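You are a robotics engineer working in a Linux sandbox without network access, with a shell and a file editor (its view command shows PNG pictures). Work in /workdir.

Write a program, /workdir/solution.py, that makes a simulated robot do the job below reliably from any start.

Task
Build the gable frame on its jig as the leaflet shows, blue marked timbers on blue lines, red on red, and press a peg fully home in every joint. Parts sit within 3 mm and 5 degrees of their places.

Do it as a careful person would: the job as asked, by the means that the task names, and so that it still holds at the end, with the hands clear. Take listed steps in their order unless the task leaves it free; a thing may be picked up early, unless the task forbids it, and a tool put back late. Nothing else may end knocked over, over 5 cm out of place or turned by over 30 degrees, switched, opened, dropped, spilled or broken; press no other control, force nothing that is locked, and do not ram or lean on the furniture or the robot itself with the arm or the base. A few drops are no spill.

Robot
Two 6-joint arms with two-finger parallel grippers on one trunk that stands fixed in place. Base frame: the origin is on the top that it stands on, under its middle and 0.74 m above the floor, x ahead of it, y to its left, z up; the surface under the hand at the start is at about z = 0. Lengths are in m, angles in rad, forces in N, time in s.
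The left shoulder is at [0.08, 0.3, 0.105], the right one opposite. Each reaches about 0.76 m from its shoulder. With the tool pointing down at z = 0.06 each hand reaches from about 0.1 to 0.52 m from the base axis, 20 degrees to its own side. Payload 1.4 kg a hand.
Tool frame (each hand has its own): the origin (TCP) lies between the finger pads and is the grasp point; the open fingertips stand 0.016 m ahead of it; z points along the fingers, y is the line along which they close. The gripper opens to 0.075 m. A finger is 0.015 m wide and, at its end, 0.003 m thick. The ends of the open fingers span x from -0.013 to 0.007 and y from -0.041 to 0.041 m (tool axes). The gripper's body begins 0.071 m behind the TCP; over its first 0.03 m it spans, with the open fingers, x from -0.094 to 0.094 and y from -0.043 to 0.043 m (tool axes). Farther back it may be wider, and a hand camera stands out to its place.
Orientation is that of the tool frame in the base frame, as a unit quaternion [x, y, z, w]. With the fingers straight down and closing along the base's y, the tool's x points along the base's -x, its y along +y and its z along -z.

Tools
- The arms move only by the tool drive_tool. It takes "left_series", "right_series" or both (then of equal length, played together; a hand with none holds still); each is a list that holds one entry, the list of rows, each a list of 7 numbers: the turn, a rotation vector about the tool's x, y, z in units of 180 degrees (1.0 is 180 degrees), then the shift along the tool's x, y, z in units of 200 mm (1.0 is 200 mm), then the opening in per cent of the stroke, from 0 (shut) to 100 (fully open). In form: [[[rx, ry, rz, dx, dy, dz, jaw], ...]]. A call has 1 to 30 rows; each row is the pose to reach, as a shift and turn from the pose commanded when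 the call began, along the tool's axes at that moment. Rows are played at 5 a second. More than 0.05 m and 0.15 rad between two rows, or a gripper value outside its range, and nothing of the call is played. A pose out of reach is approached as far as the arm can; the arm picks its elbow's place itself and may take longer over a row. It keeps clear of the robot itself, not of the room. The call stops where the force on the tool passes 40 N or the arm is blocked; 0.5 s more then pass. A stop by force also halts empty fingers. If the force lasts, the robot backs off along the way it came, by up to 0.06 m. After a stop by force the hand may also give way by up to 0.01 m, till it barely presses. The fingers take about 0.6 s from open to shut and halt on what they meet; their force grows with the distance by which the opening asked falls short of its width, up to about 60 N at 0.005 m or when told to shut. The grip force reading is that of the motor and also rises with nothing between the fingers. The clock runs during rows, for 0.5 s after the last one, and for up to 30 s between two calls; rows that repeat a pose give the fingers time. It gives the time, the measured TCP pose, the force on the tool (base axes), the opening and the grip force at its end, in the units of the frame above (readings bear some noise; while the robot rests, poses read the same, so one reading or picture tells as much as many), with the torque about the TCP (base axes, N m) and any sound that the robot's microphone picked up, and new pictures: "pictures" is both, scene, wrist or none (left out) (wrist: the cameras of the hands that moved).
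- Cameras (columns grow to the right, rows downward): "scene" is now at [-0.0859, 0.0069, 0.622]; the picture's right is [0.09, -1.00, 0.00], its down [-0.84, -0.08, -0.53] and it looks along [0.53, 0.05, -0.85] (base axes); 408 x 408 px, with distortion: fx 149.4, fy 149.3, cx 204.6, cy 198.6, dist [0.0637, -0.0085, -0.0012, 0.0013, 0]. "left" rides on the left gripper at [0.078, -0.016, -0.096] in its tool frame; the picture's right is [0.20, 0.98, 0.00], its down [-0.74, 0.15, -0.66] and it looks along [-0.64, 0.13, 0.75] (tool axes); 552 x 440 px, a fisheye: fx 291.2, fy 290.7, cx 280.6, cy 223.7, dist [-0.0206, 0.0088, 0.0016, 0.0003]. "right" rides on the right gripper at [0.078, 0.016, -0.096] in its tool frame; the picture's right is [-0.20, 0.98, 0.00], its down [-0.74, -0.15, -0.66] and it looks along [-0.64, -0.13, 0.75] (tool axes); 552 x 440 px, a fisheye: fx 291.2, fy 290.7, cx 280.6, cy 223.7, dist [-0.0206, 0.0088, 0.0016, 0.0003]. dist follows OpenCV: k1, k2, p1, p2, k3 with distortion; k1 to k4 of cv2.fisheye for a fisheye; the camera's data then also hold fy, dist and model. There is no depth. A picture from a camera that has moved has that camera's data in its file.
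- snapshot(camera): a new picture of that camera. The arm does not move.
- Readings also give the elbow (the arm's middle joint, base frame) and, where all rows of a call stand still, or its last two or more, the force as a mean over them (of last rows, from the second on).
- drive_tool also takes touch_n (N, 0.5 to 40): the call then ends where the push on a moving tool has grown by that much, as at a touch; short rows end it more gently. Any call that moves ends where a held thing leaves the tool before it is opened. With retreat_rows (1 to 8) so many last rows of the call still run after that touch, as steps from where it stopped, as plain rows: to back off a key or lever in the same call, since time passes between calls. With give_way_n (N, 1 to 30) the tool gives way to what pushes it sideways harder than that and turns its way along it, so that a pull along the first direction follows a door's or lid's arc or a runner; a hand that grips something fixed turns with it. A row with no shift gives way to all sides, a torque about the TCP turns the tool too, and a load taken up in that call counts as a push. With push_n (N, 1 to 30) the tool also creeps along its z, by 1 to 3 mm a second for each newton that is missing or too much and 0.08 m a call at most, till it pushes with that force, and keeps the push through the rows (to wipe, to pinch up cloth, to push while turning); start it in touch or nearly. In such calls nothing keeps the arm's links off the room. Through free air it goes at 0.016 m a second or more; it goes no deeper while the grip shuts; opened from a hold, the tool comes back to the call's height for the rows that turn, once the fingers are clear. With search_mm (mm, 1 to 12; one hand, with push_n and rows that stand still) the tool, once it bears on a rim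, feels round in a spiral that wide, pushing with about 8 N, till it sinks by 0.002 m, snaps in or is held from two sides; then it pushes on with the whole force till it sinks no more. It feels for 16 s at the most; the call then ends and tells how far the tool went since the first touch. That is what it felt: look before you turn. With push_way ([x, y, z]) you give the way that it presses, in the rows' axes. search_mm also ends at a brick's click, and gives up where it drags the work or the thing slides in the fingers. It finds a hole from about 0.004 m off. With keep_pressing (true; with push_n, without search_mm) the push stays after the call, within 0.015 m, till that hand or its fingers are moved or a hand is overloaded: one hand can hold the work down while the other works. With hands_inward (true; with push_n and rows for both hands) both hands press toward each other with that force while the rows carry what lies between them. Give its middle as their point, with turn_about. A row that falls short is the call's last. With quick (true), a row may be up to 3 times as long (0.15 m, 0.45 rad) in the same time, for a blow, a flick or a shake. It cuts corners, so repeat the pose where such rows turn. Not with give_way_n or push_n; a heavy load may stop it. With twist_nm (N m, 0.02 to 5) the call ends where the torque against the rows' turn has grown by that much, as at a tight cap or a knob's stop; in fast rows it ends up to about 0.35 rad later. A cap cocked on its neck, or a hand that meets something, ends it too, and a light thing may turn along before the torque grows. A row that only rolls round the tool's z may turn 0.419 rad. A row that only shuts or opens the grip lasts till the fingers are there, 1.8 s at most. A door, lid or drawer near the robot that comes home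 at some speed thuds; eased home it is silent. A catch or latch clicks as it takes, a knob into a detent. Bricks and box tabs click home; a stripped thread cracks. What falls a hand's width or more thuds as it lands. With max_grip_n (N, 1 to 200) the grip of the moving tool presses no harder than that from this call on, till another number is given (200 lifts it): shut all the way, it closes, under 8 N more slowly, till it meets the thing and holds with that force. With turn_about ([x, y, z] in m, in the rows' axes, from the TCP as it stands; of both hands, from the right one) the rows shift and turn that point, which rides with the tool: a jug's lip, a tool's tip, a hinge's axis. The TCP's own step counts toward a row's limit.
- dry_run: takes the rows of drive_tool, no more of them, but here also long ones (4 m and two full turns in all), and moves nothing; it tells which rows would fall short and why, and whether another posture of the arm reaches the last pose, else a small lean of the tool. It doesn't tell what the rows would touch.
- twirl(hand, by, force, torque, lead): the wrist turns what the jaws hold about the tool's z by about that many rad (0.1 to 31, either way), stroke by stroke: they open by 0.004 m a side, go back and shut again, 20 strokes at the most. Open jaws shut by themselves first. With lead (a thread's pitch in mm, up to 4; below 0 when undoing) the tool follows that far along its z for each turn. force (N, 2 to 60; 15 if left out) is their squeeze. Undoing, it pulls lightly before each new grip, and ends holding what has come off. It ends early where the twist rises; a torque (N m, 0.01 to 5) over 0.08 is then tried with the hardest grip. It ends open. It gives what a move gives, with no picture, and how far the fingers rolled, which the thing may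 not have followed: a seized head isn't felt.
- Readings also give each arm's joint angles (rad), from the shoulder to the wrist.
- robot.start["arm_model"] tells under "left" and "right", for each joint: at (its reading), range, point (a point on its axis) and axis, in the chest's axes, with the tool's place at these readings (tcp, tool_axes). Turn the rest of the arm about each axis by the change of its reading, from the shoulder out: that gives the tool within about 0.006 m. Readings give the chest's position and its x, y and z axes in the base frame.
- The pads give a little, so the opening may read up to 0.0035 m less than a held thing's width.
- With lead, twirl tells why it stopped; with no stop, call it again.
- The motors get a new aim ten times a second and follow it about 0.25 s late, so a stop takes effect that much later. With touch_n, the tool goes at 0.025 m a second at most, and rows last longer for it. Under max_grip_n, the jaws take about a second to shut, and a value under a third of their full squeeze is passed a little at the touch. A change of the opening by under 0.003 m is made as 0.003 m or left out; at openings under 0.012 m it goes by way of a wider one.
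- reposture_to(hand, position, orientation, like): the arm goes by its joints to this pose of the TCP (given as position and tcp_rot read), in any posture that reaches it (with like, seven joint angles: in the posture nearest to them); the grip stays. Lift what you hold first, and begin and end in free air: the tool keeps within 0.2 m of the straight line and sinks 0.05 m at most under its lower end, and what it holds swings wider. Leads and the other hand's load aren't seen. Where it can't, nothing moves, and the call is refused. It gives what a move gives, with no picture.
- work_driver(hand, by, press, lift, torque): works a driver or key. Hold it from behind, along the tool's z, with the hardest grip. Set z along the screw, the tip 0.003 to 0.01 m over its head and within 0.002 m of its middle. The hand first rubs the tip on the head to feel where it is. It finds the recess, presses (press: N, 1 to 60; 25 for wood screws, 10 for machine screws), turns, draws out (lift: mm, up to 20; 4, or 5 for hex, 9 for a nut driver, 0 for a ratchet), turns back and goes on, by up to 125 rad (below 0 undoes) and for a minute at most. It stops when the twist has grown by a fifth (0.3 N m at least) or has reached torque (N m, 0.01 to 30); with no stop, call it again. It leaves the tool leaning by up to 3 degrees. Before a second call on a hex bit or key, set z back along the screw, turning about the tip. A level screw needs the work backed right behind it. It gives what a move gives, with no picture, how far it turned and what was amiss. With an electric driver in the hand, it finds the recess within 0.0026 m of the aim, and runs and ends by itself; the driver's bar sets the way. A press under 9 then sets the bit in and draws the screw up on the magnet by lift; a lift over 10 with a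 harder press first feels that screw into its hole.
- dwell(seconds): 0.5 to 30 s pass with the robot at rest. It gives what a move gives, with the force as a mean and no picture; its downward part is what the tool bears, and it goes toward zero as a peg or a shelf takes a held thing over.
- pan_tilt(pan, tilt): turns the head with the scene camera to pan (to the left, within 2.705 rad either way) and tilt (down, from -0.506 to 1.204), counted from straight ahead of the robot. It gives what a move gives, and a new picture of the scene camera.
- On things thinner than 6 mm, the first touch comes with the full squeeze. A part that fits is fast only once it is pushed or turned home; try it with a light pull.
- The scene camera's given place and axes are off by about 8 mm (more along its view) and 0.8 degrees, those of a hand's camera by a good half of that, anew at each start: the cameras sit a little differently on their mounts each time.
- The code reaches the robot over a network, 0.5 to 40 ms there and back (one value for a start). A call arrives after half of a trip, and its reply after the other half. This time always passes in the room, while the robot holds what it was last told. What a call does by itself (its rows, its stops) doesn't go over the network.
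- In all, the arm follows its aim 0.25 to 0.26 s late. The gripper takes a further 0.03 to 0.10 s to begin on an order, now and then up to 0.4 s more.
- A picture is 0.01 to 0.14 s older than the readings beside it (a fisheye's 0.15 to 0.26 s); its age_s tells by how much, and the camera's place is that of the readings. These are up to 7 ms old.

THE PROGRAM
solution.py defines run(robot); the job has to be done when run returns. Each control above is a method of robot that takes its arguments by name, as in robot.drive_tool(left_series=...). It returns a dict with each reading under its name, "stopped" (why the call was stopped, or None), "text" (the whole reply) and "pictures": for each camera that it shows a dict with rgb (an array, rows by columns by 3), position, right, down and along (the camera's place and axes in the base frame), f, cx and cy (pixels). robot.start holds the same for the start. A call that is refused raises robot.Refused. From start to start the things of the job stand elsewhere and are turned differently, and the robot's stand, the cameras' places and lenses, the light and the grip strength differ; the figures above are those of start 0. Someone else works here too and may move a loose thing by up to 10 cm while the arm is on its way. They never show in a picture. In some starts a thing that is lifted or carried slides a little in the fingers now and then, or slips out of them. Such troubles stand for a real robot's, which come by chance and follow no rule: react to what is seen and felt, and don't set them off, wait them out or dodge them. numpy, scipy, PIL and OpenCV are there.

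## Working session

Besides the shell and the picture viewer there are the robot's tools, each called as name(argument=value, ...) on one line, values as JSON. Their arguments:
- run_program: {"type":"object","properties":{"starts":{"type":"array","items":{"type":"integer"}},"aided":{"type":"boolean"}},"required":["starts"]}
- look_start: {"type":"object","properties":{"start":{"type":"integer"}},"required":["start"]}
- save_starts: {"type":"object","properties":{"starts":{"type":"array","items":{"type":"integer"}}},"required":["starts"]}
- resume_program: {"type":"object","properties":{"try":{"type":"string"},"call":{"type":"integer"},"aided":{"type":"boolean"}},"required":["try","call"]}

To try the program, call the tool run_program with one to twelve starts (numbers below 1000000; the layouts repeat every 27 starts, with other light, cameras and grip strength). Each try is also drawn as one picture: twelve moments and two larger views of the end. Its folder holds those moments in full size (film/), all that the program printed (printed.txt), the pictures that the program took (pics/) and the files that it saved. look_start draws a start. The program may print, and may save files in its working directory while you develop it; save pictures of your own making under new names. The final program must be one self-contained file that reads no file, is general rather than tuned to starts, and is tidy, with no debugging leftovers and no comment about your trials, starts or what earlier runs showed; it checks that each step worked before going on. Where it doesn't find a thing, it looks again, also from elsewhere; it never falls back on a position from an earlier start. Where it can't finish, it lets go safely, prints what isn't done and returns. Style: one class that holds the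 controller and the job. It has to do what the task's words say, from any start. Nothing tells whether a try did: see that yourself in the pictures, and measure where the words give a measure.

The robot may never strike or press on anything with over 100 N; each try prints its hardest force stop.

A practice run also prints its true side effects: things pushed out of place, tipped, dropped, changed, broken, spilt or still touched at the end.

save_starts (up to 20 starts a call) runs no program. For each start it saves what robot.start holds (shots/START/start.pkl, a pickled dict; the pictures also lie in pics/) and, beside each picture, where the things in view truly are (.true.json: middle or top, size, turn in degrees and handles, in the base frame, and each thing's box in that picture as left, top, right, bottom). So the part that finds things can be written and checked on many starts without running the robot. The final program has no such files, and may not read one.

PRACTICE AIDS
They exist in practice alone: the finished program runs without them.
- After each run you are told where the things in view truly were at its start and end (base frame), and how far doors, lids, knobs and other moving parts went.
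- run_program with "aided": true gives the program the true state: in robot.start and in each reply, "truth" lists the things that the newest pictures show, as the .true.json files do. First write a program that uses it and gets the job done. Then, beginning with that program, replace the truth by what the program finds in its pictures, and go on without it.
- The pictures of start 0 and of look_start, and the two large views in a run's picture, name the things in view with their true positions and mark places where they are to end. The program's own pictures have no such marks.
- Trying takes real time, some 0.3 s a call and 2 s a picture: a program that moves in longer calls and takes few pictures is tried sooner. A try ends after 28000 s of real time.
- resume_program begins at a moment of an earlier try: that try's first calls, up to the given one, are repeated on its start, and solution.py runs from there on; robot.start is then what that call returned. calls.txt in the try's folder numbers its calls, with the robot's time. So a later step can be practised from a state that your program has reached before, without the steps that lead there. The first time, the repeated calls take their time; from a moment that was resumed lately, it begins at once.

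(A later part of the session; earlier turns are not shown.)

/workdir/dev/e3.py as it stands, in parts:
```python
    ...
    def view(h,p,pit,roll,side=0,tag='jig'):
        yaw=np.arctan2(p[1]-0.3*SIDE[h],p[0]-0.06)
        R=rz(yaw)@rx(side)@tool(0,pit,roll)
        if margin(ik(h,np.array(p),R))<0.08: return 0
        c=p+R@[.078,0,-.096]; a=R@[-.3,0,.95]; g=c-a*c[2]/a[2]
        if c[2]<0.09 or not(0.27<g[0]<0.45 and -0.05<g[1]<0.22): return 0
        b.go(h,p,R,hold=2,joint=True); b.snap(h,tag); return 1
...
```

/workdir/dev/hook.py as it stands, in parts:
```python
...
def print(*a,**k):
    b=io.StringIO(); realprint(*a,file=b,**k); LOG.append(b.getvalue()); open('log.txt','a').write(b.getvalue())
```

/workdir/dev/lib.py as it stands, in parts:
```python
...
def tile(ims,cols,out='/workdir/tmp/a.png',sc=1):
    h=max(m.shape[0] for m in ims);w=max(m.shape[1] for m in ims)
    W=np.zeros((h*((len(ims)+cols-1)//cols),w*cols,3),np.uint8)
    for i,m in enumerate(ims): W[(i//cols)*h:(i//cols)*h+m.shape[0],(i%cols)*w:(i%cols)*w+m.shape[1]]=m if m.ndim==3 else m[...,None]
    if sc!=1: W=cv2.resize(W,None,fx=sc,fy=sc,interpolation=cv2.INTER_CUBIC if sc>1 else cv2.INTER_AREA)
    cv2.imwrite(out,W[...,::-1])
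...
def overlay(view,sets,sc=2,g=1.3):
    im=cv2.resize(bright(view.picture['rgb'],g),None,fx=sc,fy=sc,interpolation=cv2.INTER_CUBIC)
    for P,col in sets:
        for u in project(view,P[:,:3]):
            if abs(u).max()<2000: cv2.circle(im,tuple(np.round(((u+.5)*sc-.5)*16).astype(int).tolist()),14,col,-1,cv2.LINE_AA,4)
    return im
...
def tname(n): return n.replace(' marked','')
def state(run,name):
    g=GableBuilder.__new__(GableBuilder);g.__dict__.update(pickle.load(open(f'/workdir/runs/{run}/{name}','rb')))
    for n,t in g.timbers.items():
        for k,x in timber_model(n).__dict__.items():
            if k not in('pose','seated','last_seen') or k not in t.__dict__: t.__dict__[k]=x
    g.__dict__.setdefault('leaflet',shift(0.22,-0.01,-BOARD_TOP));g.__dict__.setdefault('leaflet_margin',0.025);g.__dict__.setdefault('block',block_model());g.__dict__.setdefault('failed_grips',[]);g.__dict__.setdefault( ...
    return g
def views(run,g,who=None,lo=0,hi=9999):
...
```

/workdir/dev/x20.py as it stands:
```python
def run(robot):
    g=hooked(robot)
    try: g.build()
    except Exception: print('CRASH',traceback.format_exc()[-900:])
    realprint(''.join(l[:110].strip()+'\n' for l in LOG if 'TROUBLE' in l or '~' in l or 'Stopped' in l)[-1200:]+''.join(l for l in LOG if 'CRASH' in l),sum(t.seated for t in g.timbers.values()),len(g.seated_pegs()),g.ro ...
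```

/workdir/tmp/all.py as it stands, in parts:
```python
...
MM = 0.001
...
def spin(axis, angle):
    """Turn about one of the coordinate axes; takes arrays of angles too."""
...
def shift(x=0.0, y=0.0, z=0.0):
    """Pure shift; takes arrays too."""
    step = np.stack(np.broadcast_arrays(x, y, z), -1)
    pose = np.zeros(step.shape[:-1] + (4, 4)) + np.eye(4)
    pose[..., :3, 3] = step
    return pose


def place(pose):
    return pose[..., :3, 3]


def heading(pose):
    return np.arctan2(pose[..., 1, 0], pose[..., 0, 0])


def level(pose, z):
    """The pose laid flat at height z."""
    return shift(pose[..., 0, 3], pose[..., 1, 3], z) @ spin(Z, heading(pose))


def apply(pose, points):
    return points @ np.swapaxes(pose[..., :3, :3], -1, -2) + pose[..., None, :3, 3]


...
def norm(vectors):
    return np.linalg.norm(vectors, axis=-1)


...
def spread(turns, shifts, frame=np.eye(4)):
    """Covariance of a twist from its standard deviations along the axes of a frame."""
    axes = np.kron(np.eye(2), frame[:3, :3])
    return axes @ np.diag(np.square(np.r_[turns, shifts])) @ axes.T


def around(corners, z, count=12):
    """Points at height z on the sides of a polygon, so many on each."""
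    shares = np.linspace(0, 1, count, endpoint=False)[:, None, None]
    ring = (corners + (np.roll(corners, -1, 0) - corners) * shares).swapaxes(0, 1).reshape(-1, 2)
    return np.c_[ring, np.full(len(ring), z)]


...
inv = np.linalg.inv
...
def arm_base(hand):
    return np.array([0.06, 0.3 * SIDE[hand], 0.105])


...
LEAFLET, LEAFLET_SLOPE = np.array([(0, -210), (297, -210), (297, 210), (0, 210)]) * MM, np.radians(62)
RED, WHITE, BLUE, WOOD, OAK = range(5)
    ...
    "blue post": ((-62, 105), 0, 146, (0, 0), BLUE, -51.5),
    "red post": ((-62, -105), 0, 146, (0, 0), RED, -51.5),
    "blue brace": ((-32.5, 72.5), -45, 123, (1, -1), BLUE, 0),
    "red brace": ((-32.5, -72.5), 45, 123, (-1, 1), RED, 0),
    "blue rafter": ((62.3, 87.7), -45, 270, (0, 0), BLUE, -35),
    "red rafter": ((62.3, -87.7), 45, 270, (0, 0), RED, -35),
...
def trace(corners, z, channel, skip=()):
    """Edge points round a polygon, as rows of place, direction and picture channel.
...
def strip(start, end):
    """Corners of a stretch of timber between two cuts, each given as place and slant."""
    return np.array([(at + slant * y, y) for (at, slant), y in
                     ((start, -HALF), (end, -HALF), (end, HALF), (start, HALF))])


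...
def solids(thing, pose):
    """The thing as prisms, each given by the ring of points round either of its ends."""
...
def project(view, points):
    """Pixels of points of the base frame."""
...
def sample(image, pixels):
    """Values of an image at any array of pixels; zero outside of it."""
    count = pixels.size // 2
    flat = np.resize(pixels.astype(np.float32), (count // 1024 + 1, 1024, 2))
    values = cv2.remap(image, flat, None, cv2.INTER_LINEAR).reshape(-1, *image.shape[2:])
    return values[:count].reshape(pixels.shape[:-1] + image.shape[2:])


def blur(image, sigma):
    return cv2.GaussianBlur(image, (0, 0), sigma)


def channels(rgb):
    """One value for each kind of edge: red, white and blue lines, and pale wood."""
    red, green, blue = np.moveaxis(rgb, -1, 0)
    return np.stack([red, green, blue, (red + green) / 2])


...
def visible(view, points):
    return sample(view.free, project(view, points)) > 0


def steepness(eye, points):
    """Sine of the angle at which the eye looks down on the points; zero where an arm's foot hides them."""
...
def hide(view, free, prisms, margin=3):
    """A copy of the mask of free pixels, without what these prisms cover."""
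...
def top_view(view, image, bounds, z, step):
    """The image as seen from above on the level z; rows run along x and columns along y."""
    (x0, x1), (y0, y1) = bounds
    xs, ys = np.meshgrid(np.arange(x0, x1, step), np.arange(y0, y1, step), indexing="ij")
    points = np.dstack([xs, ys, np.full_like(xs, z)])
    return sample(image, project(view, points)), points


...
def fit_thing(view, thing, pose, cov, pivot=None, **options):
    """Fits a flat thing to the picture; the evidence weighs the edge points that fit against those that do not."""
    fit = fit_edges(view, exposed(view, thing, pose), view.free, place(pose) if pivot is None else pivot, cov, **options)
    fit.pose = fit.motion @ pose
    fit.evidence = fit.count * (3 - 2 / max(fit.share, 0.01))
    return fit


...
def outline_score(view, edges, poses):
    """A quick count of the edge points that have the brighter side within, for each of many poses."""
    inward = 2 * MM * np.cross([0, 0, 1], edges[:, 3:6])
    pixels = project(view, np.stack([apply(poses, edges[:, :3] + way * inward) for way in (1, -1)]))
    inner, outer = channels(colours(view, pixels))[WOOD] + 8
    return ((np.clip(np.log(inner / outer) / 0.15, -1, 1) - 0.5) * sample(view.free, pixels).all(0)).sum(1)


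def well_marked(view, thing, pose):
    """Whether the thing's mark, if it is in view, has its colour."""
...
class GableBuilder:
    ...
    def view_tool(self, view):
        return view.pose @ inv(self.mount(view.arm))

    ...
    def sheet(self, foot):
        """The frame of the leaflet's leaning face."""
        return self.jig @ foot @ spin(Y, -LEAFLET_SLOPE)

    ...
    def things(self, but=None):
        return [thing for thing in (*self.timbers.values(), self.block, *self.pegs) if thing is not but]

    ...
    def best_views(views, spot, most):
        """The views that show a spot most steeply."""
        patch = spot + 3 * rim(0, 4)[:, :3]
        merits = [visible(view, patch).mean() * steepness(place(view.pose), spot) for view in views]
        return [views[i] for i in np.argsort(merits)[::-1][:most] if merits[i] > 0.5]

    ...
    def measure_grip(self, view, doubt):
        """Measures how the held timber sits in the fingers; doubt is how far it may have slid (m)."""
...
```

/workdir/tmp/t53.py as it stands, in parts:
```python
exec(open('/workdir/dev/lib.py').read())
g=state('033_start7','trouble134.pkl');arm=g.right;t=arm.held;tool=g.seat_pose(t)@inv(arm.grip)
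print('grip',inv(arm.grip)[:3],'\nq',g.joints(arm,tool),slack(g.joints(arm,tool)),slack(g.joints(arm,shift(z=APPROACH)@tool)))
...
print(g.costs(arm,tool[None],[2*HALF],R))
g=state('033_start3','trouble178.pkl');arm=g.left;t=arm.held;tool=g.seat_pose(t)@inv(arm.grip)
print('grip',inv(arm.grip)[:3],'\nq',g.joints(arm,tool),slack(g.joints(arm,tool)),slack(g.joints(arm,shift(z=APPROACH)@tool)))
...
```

View /workdir/tmp/a.png

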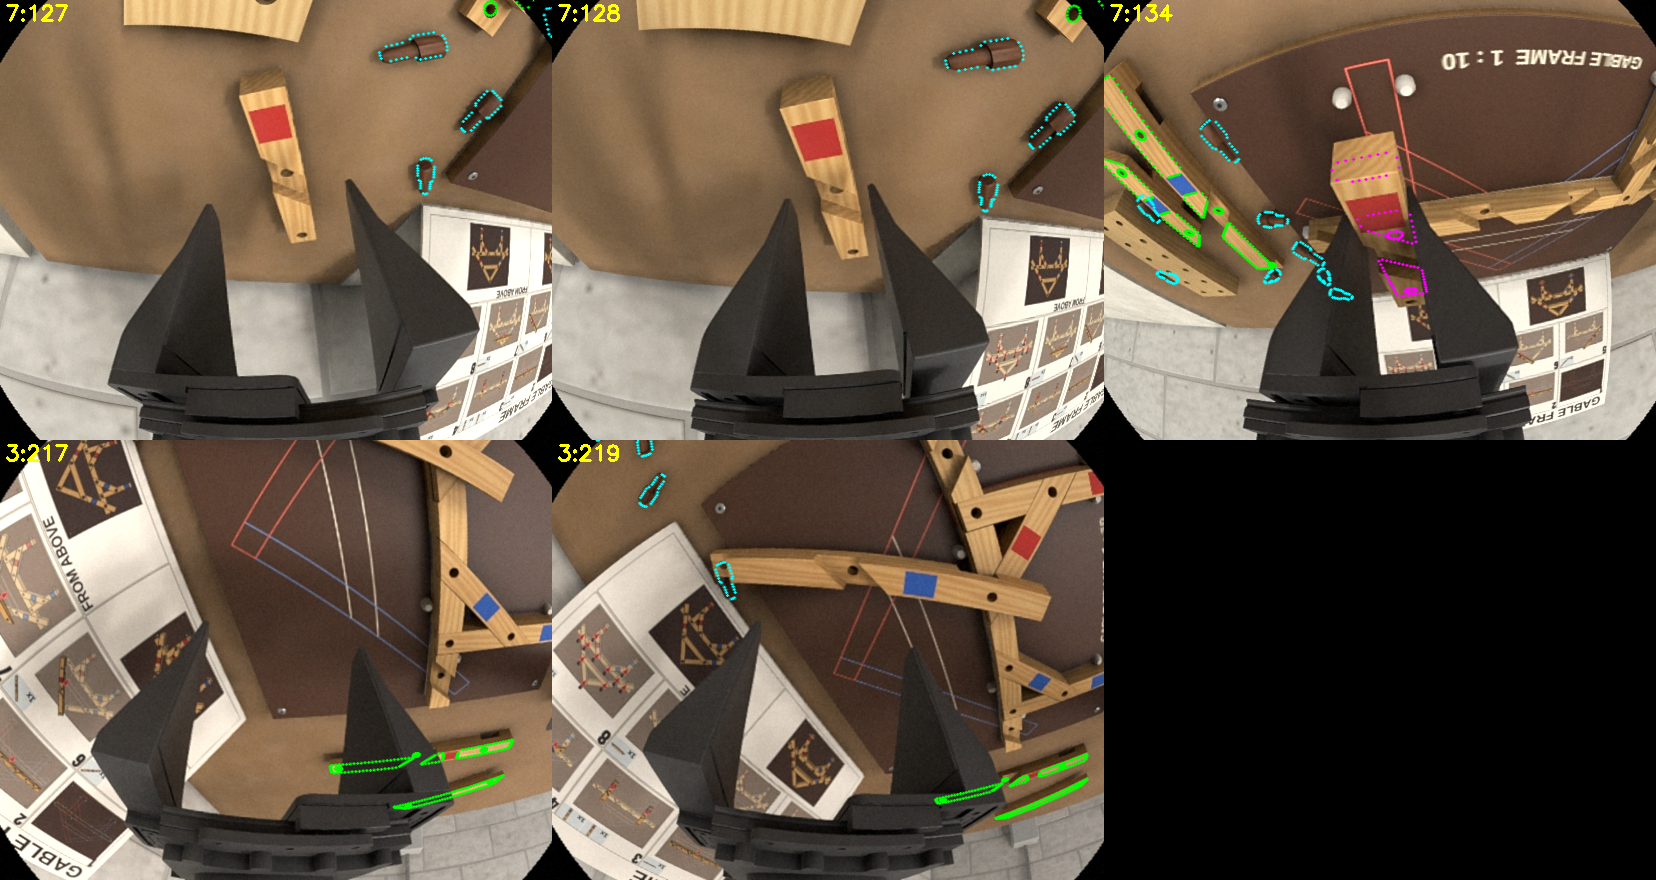

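```bash
cd /workdir
cat > tmp/t54.py <<'E'
exec(open('/workdir/dev/lib.py').read())
def bar_spots(view, length):
    """Middles and headings of the clearest pale bars of this length, with their scores."""
    step, found = 3 * MM, []
    shade = blur(np.log(channels(view.picture["rgb"].astype(np.float32))[WOOD] + 8), 2)
    along, across = np.mgrid[-100:101, -100:101] * step
    for turn in np.arange(0, np.pi, 0.05):
        points = apply(level(view.pose, 0.035) @ spin(Z, turn), np.dstack([along, across, 0 * along]))
        pixels = project(view, points)
        values, shown = sample(shade, pixels), sample(view.free, pixels) * (steepness(place(view.pose), points) > 0.5)
        ridge = np.minimum(values - np.roll(values, 6, 1), values - np.roll(values, -6, 1))
        score = cv2.blur(np.clip(ridge / 0.3, -1, 1) * shown, (3, int(length / step)))
        best = np.unravel_index(score.argmax(), score.shape)
        found.append((score[best], *points[best][:2], heading(view.pose) + turn))
    return max(found)
def search_bar(views, timber, spot, rng):
    outline = strip((-timber.length / 2, 0), (timber.length / 2, 0))
    edges = trace(outline, 0, WOOD)[::2]
    scale = np.array([8 * MM, 8 * MM, 0.05, 8 * MM, 0.08])
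    tries = np.r_[spot, 0.035, 0] + scale * rng.normal(size=(2000, 5))
    for _ in range(8):
        x, y, yaw, z, pitch = tries.T
        poses = shift(x, y, z) @ spin(Z, yaw) @ spin(Y, pitch)
        score = sum(outline_score(view, edges, poses) for view in views)
        order, scale = np.argsort(-score)[:25], 0.65 * scale
        tries = np.vstack([tries[order], np.repeat(tries[order], 20, 0) + scale * rng.normal(size=(500, 5))])
    return score[order[0]] / len(edges), poses[order[0]]
ims=[]
for run,st,lo,hi,name in (('033_start3','trouble273.pkl',215,226,'blue rafter'),('033_start3','trouble273.pkl',275,286,'blue rafter'),('033_start7','trouble200.pkl',140,151,'red post'),('033_start7','trouble200.pkl',201,212,'red post')):
    g=state(run,st);V=views(run,g,None,lo,hi);t=g.timbers[name];t0=time.time()
    known=[s for th in g.things(t) if th.pose is not None for s in solids(th,th.pose)]
    W=[SimpleNamespace(**{**vars(v),'free':hide(v,v.free,known)}) for v in V]
    S=[bar_spots(v,t.length) for v in W];print(np.array(S),time.time()-t0)
    sc,pose=search_bar(W,t,max(S)[1:],g.rng);print(sc,place(pose@shift(z=-.01)),np.degrees(heading(pose)),np.degrees(pose[2,0]),[(x['centre'],x['yaw'],x['tilt']) for x in V[0].truth if tname(x['name'])==name],time.time()-t0)
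    fits=[]
    for v in g.best_views(V,place(pose),3):
        for turn in (0,np.pi):
          for roll in (0,-.4,.4):
            P=pose@shift(z=-.01)@spin(Z,turn)@spin(X,roll)@shift(z=.01)
            f=fit_thing(v,t,P,spread([.1,.03,.03],[5*MM,3*MM,3*MM],P));f.v=v;fits.append(f)
    fits.sort(key=lambda f:-f.evidence)
    for f in fits[:3]: print('  ',f.count,round(f.share,2),place(f.pose@shift(z=-.01)),np.degrees([heading(f.pose),f.pose[2,0],np.arcsin(f.pose[2,1])]),well_marked(f.v,t,f.pose))
    f=fits[0];ims.append(overlay(f.v,[(apply(pose,trace(t.outline,0,WOOD)[:,:3]),(0,255,0)),(apply(f.pose,t.edges[:,:3]),(255,0,255))],1.4))
tile(ims,2)
E
python3 tmp/t54.py
```

```text
[[ 0.352  0.55   0.265  4.346]
 [ 0.691  0.52   0.194  4.704]
 [ 0.371  0.526  0.091 -1.577]
 [ 0.534  0.5   -0.003  4.898]
 [ 0.332  0.328  0.34   0.007]] 10.380802631378174
-0.0055605983 [ 0.515  0.168 -0.004] -89.01291851368713 -1.1545744364107375 [([0.404, -0.01, 0.033], -28.0, 7)] 11.256210803985596
   14 0.12 [ 0.52   0.169 -0.002] [ 91.888   0.8   -23.233] False
   13 0.12 [ 0.516  0.169 -0.004] [91.908  0.81  -0.912] False
   12 0.11 [ 0.514  0.171 -0.005] [91.394  1.075 23.132] False
[[ 0.503  0.556  0.259  4.189]
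 [ 0.683  0.519  0.194  4.681]
 [ 0.357  0.521  0.091 -1.583]
 [ 0.527  0.496 -0.058  2.811]
 [ 0.387  0.33   0.347  0.021]] 10.69090723991394
-0.04386598 [ 0.514  0.195 -0.001] -87.93747912367098 -2.8220925920382056 [([0.404, -0.01, 0.033], -28.0, 7)] 11.634764432907104
   27 0.26 [0.521 0.195 0.004] [ 92.122   2.5   -24.32 ] False
   1 0.01 [0.518 0.194 0.001] [ 92.649   2.469 -23.34 ] False
   17 0.16 [ 0.514  0.193 -0.002] [92.644  2.555 -0.59 ] False
[[ 0.677  0.79  -0.096  0.089]
 [ 0.815  0.512 -0.524 -0.073]
 [ 0.284  0.313 -0.508  1.77 ]
 [ 0.375  0.761 -0.101  0.077]
 [ 0.933  0.654 -0.522  0.064]] 9.015212535858154
-0.43168122 [ 0.659 -0.513  0.055] 10.132244350201027 11.125864799911827 [([0.306, -0.029, 0.027], -1.0, 31)] 9.341447591781616
   30 0.27 [ 0.661 -0.509  0.051] [-169.827  -11.234  -14.363] False
   29 0.26 [ 0.662 -0.51   0.051] [10.128 11.077 14.149] False
   27 0.25 [ 0.659 -0.51   0.054] [-170.003  -10.991   -7.697] False
[[ 0.643  0.738 -0.105  0.195]
 [ 0.559  0.774 -0.463  1.143]
 [ 0.327  0.344 -0.646  0.353]
 [ 1.     0.768 -0.097  0.175]] 7.117352724075317
0.26106244 [ 0.765 -0.093  0.037] 4.908709560700159 5.537223459737167 [([0.306, -0.029, 0.027], -1.0, 31)] 7.468566656112671/workdir/tmp/all.py:488: RuntimeWarning: invalid value encountered in divide
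  share = np.clip(((foot - eye[..., :2]) * unit(rays[..., :2])).sum(-1) / norm(rays[..., :2]), 0, 1)
Traceback (most recent call last):
  File "/workdir/tmp/t54.py", line 43, in <module>
    f=fits[0];ims.append(overlay(f.v,[(apply(pose,trace(t.outline,0,WOOD)[:,:3]),(0,255,0)),(apply(f.pose,t.edges[:,:3]),(255,0,255))],1.4))
      ~~~~^^^
IndexError: list index out of range
```

```bash
cd /workdir && python3 - <<'E'
s=open('tmp/t54.py').read()
a=s.index('def bar_spots');b=s.index('ims=[]')
s=s[:a]+'''def pale_map(view):
    """How strongly yellow each pixel is, as a logarithm; the timbers are more so than all else."""
    values = channels(blur(view.picture["rgb"].astype(np.float32), 1))
    return np.log(np.maximum(values[WOOD] - values[BLUE], 0) + 30)

def bar_spot(view, length):
    """Score, middle and heading of the clearest pale bar of this length."""
    step, found = 3 * MM, []
    shade, points = top_view(view, pale_map(view), place(view.pose)[:2, None] + (-0.3, 0.3), 0.035, step)
    shown = np.float32(visible(view, points) & (steepness(place(view.pose), points) > 0.5))
    for turn in np.arange(0, np.pi, 0.05):
        warp = cv2.getRotationMatrix2D((100, 100), -np.degrees(turn), 1)
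        values, known, x, y = (cv2.warpAffine(layer, warp, (200, 200)) for layer in (shade, shown, points[..., 0], points[..., 1]))
        ridge = np.minimum(values - np.roll(values, 7, 1), values - np.roll(values, -7, 1))
        score = cv2.blur(np.clip(ridge / 0.3, -1, 1) * known, (3, int(length / step)), borderType=cv2.BORDER_CONSTANT)
        best = np.unravel_index(score.argmax(), score.shape)
        found.append((score[best], x[best], y[best], turn))
    return max(found)
def search_bar(views, timber, spot, rng):
    edges, maps = trace(strip((-timber.length / 2, 0), (timber.length / 2, 0)), 0, WOOD)[::2], [pale_map(view) for view in views]
    inward = np.multiply.outer((3 * MM, -3 * MM), np.cross([0, 0, 1], edges[:, 3:6]))[:, None]
    scale = np.array([12 * MM, 12 * MM, 0.05, 8 * MM, 0.08])
    tries = np.r_[spot, 0.035, 0] + scale * rng.normal(size=(3000, 5))
    for _ in range(8):
        x, y, yaw, z, pitch = tries.T
        poses, score = shift(x, y, z) @ spin(Z, yaw) @ spin(Y, pitch), 0
        for view, shade in zip(views, maps):
            pixels = project(view, apply(poses, edges[:, :3] + inward))
            inner, outer = sample(shade, pixels)
            score = score + ((np.tanh((inner - outer) / 0.4) - 0.2) * sample(view.free, pixels).all(0)).sum(1)
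        order, scale = np.argsort(-score)[:25], 0.65 * scale
        tries = np.vstack([tries[order], np.repeat(tries[order], 20, 0) + scale * rng.normal(size=(500, 5))])
    return score[order[0]] / len(edges), poses[order[0]]
'''+s[b:]
s=s.replace("    W=[","    known.append(np.vstack([apply(g.sheet(g.leaflet),around(LEAFLET,0))]*2))\n    W=[").replace('bar_spots','bar_spot')
s=s.replace("    f=fits[0];","    if not fits: continue\n    f=fits[0];")
open('tmp/t54.py','w').write(s)
E
python3 tmp/t54.py 2>&1 | tail -50
```

```text
[[ 0.612  0.505  0.113  1.6  ]
 [ 0.612  0.38  -0.004  2.6  ]
 [ 0.328  0.508  0.158  1.6  ]
 [ 0.318  0.478  0.009  1.6  ]
 [ 0.219  0.348  0.335  0.05 ]] 1.1156198978424072
0.4228395 [ 0.391 -0.01   0.012] 153.45269810726185 9.425882163543351 [([0.404, -0.01, 0.033], -28.0, 7)] 2.360943555831909
   20 0.23 [ 0.393 -0.01   0.012] [154.53    8.656  -3.542] False
   21 0.23 [ 0.397 -0.013  0.012] [153.122   9.738  14.134] True
   18 0.2 [ 0.392 -0.01   0.012] [-26.336  -9.396   3.338] False
[[ 0.547  0.501  0.119  1.55 ]
 [ 0.607  0.385 -0.006  2.6  ]
 [ 0.332  0.504  0.138  1.6  ]
 [ 0.349  0.432  0.104  2.35 ]
 [ 0.241  0.333  0.34   0.05 ]] 0.935673713684082
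0.48934382 [ 0.391 -0.021  0.049] 147.31148935810856 -4.219703645232541 [([0.404, -0.01, 0.033], -28.0, 7)] 1.6024107933044434
   113 0.69 [ 0.397 -0.019  0.042] [-29.586  -1.058  -8.809] True
   71 0.43 [ 0.392 -0.02   0.049] [-32.295   4.146  -1.174] True
   55 0.33 [ 0.393 -0.019  0.052] [-32.637   4.741  19.462] True
[[ 0.243  0.786 -0.196  1.5  ]
 [ 0.506  0.512 -0.518  3.1  ]
 [ 0.189  0.424 -0.392  0.35 ]
 [ 0.28   0.591 -0.131  1.85 ]
 [ 0.548  0.655 -0.517  0.1  ]] 0.8989152908325195
-0.21675716 [ 0.665 -0.509  0.058] -0.00905877566424232 -1.1886344023330726 [([0.306, -0.029, 0.027], -1.0, 31)] 1.2491912841796875
   25 0.24 [ 0.665 -0.509  0.058] [-0.342 -0.9    0.356] False
   25 0.24 [ 0.665 -0.509  0.058] [179.729   0.772  -0.128] False
   27 0.24 [ 0.668 -0.506  0.055] [179.915   0.56  -15.602] False
[[ 0.178  0.792 -0.226  1.4  ]
 [ 0.183  0.439 -0.505  0.65 ]
 [ 0.173  0.518 -0.281  1.85 ]
 [ 0.242  0.567 -0.081  2.1  ]] 0.8323853015899658
0.0 [ 0.585 -0.054  0.022] 122.51770804054992 -8.933243808694005 [([0.306, -0.029, 0.027], -1.0, 31)] 1.2133407592773438
```

```bash
cd /workdir && cat > tmp/t55.py <<'E'
exec(open('/workdir/tmp/t54.py').read().split('ims=[]')[0])
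ims=[]
for run,st,ns in (('033_start3','trouble273.pkl',(219,221,223)),('033_start7','trouble200.pkl',(144,152,154,156,158,160))):
    g=state(run,st)
    V=views(run,g,None,140,200) if '7' in run else views(run,g,None,219,223)
    if '7' in run: V=g.best_views(V,np.array([.306,-.029,.03]),2)+views(run,g,None,144,144)
    for v in V:
        m=pale_map(v);ims.append(np.hstack([v.picture['rgb'],cv2.applyColorMap(np.uint8(np.clip((m-3.4)/1.8,0,1)*255),cv2.COLORMAP_JET)[...,::-1]]))
tile(ims,2,sc=.7)
E
python3 tmp/t55.py
```

```text
(no output)
```

View /workdir/tmp/a.png

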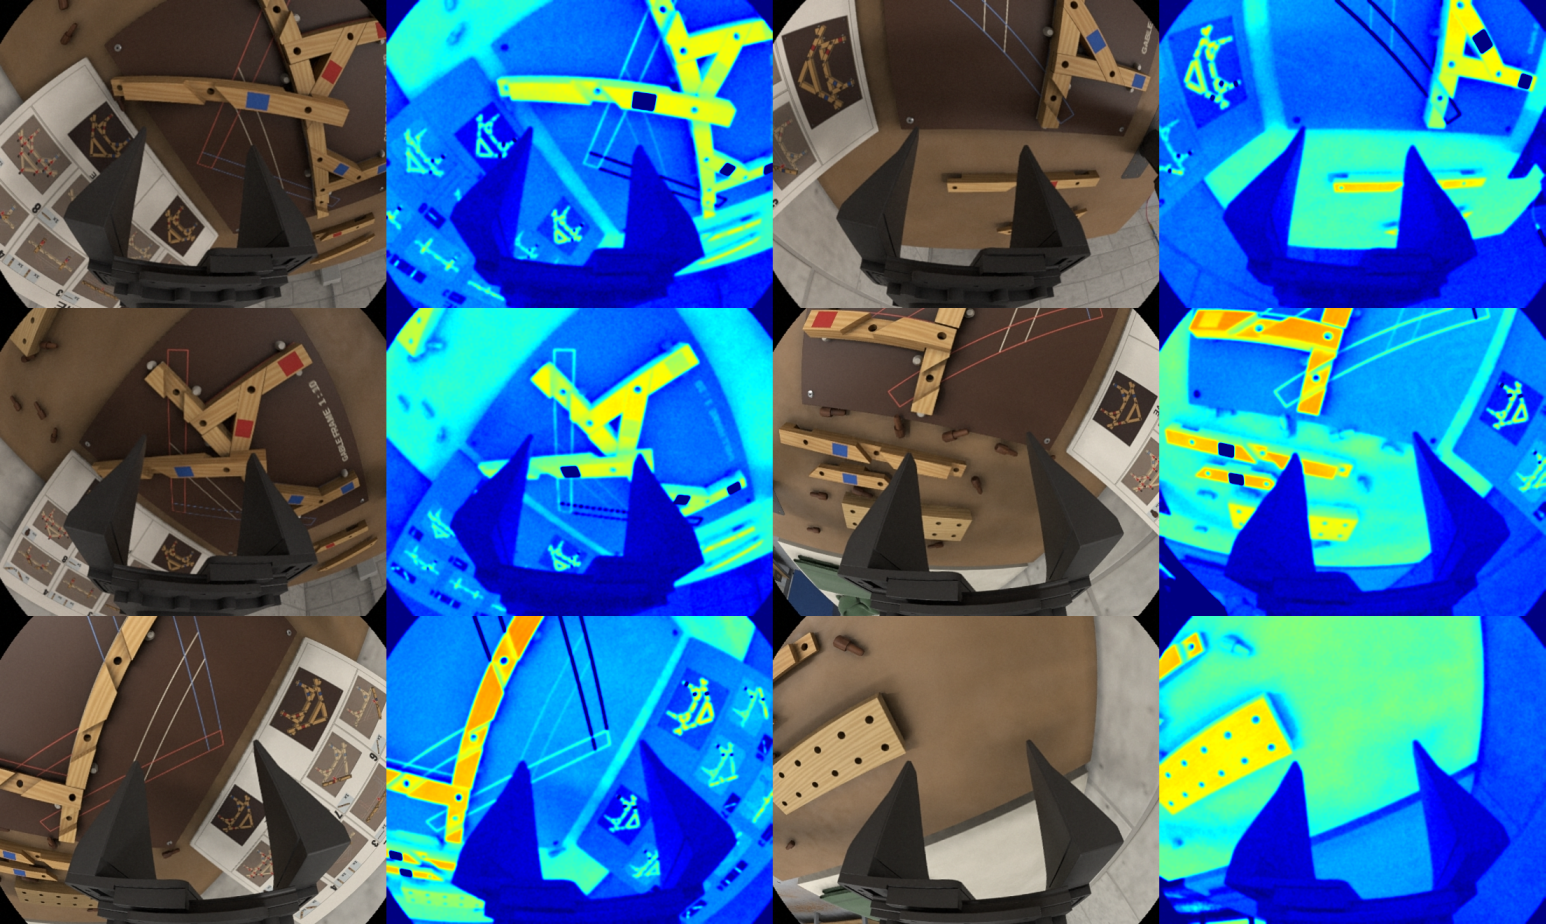

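```bash
cd /workdir && cat > tmp/t56.py <<'E'
exec(open('/workdir/dev/lib.py').read())
import re
for s in (2,3,7,11,13,14):
    run=f'033_start{s}';g=state(run,'survey.pkl');V=views(run,g,None,60,300);out=[]
    for i,v in enumerate(V):
        if 'pick_timber' in v.who and 'steer' in v.who:
            tool=g.view_tool(v)
            t=min(g.timbers.values(),key=lambda t:norm(place(t.pose)-place(tool)))
            if norm(place(t.pose)-place(tool))>.08: continue
            f=fit_thing(v,t,t.pose,spread([0.01,0.01,0.03],[5*MM,5*MM,5*MM]),radii=(12,8,4,2.5,2.5))
            nxt=[w for w in V[i+1:i+3] if w.held==t.name]
            if not nxt or f.share<.6: continue
            w=nxt[0];w.arm.held=t;w.arm.grip=w.grip;w.arm.width=w.width
            try: g.measure_grip(w,3*MM)
            except Trouble: continue
            d=(place(inv(w.arm.grip))-place(inv(w.grip)))*1e3
            out.append(f'{t.name[:9]} {v.hand[0]} r{norm(place(tool)[:2]-arm_base(v.hand)[:2]):.2f} top{(f.pose@inv(w.grip))[2,3]*1e3-place(inv(w.grip))[2]*1e3:.1f} over{(place(inv(f.pose)@tool)-place(inv(w.grip)))[2]*1e3:.1f} gripdz{d[2]:.1f}')
    print(s,' | '.join(out))
E
python3 tmp/t56.py
```

```text
2 tie beam l r0.28 top20.6 over21.9 gripdz-2.0 | blue post l r0.23 top20.3 over21.3 gripdz0.1 | red post r r0.38 top20.9 over18.6 gripdz-1.5 | blue brac r r0.19 top21.1 over20.6 gripdz-1.9 | red brace l r0.43 top20.0 over18.8 gripdz5.9 | blue raft l r0.50 top21.0 over18.9 gripdz2.4 | red rafte l r0.19 top20.3 over22.2 gripdz-1.4 | collar be l r0.33 top19.9 over23.3 gripdz-0.9
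3 tie beam l r0.28 top20.6 over22.2 gripdz-1.0 | blue post l r0.25 top21.0 over22.8 gripdz-1.3 | red post r r0.38 top20.6 over19.4 gripdz-1.4 | blue brac r r0.15 top20.7 over20.5 gripdz-1.0 | red brace l r0.52 top20.9 over16.6 gripdz-1.5
7 tie beam l r0.34 top20.8 over21.8 gripdz0.3 | blue post l r0.44 top20.4 over23.0 gripdz-0.2 | red post r r0.50 top17.9 over30.5 gripdz-6.7
11 tie beam l r0.33 top21.5 over21.5 gripdz-0.5 | blue post l r0.17 top21.6 over20.3 gripdz-1.6 | blue brac r r0.23 top21.2 over22.1 gripdz-0.9 | red brace l r0.50 top20.6 over22.0 gripdz1.1 | blue raft r r0.30 top20.9 over20.7 gripdz0.5 | red rafte l r0.39 top20.9 over20.7 gripdz-1.3 | collar be l r0.39 top20.6 over20.5 gripdz-1.9
13 tie beam l r0.40 top20.8 over20.2 gripdz0.7 | blue post l r0.25 top20.9 over22.0 gripdz-0.4 | red post r r0.58 top19.4 over21.7 gripdz-1.9 | red brace l r0.55 top20.6 over17.8 gripdz-3.1 | blue raft l r0.54 top21.4 over21.1 gripdz1.7 | red rafte l r0.27 top20.8 over20.4 gripdz-0.7 | collar be l r0.44 top20.9 over18.7 gripdz0.3
14 tie beam l r0.34 top20.3 over20.7 gripdz-0.8 | blue post l r0.37 top19.7 over22.1 gripdz0.5 | red post r r0.49 top20.0 over15.7 gripdz2.8 | blue brac r r0.23 top20.6 over20.1 gripdz-0.7 | red brace l r0.51 top18.6 over18.6 gripdz-0.2 | red rafte l r0.31 top20.3 over20.6 gripdz-0.9 | collar be l r0.20 top20.1 over20.7 gripdz-0.7
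```

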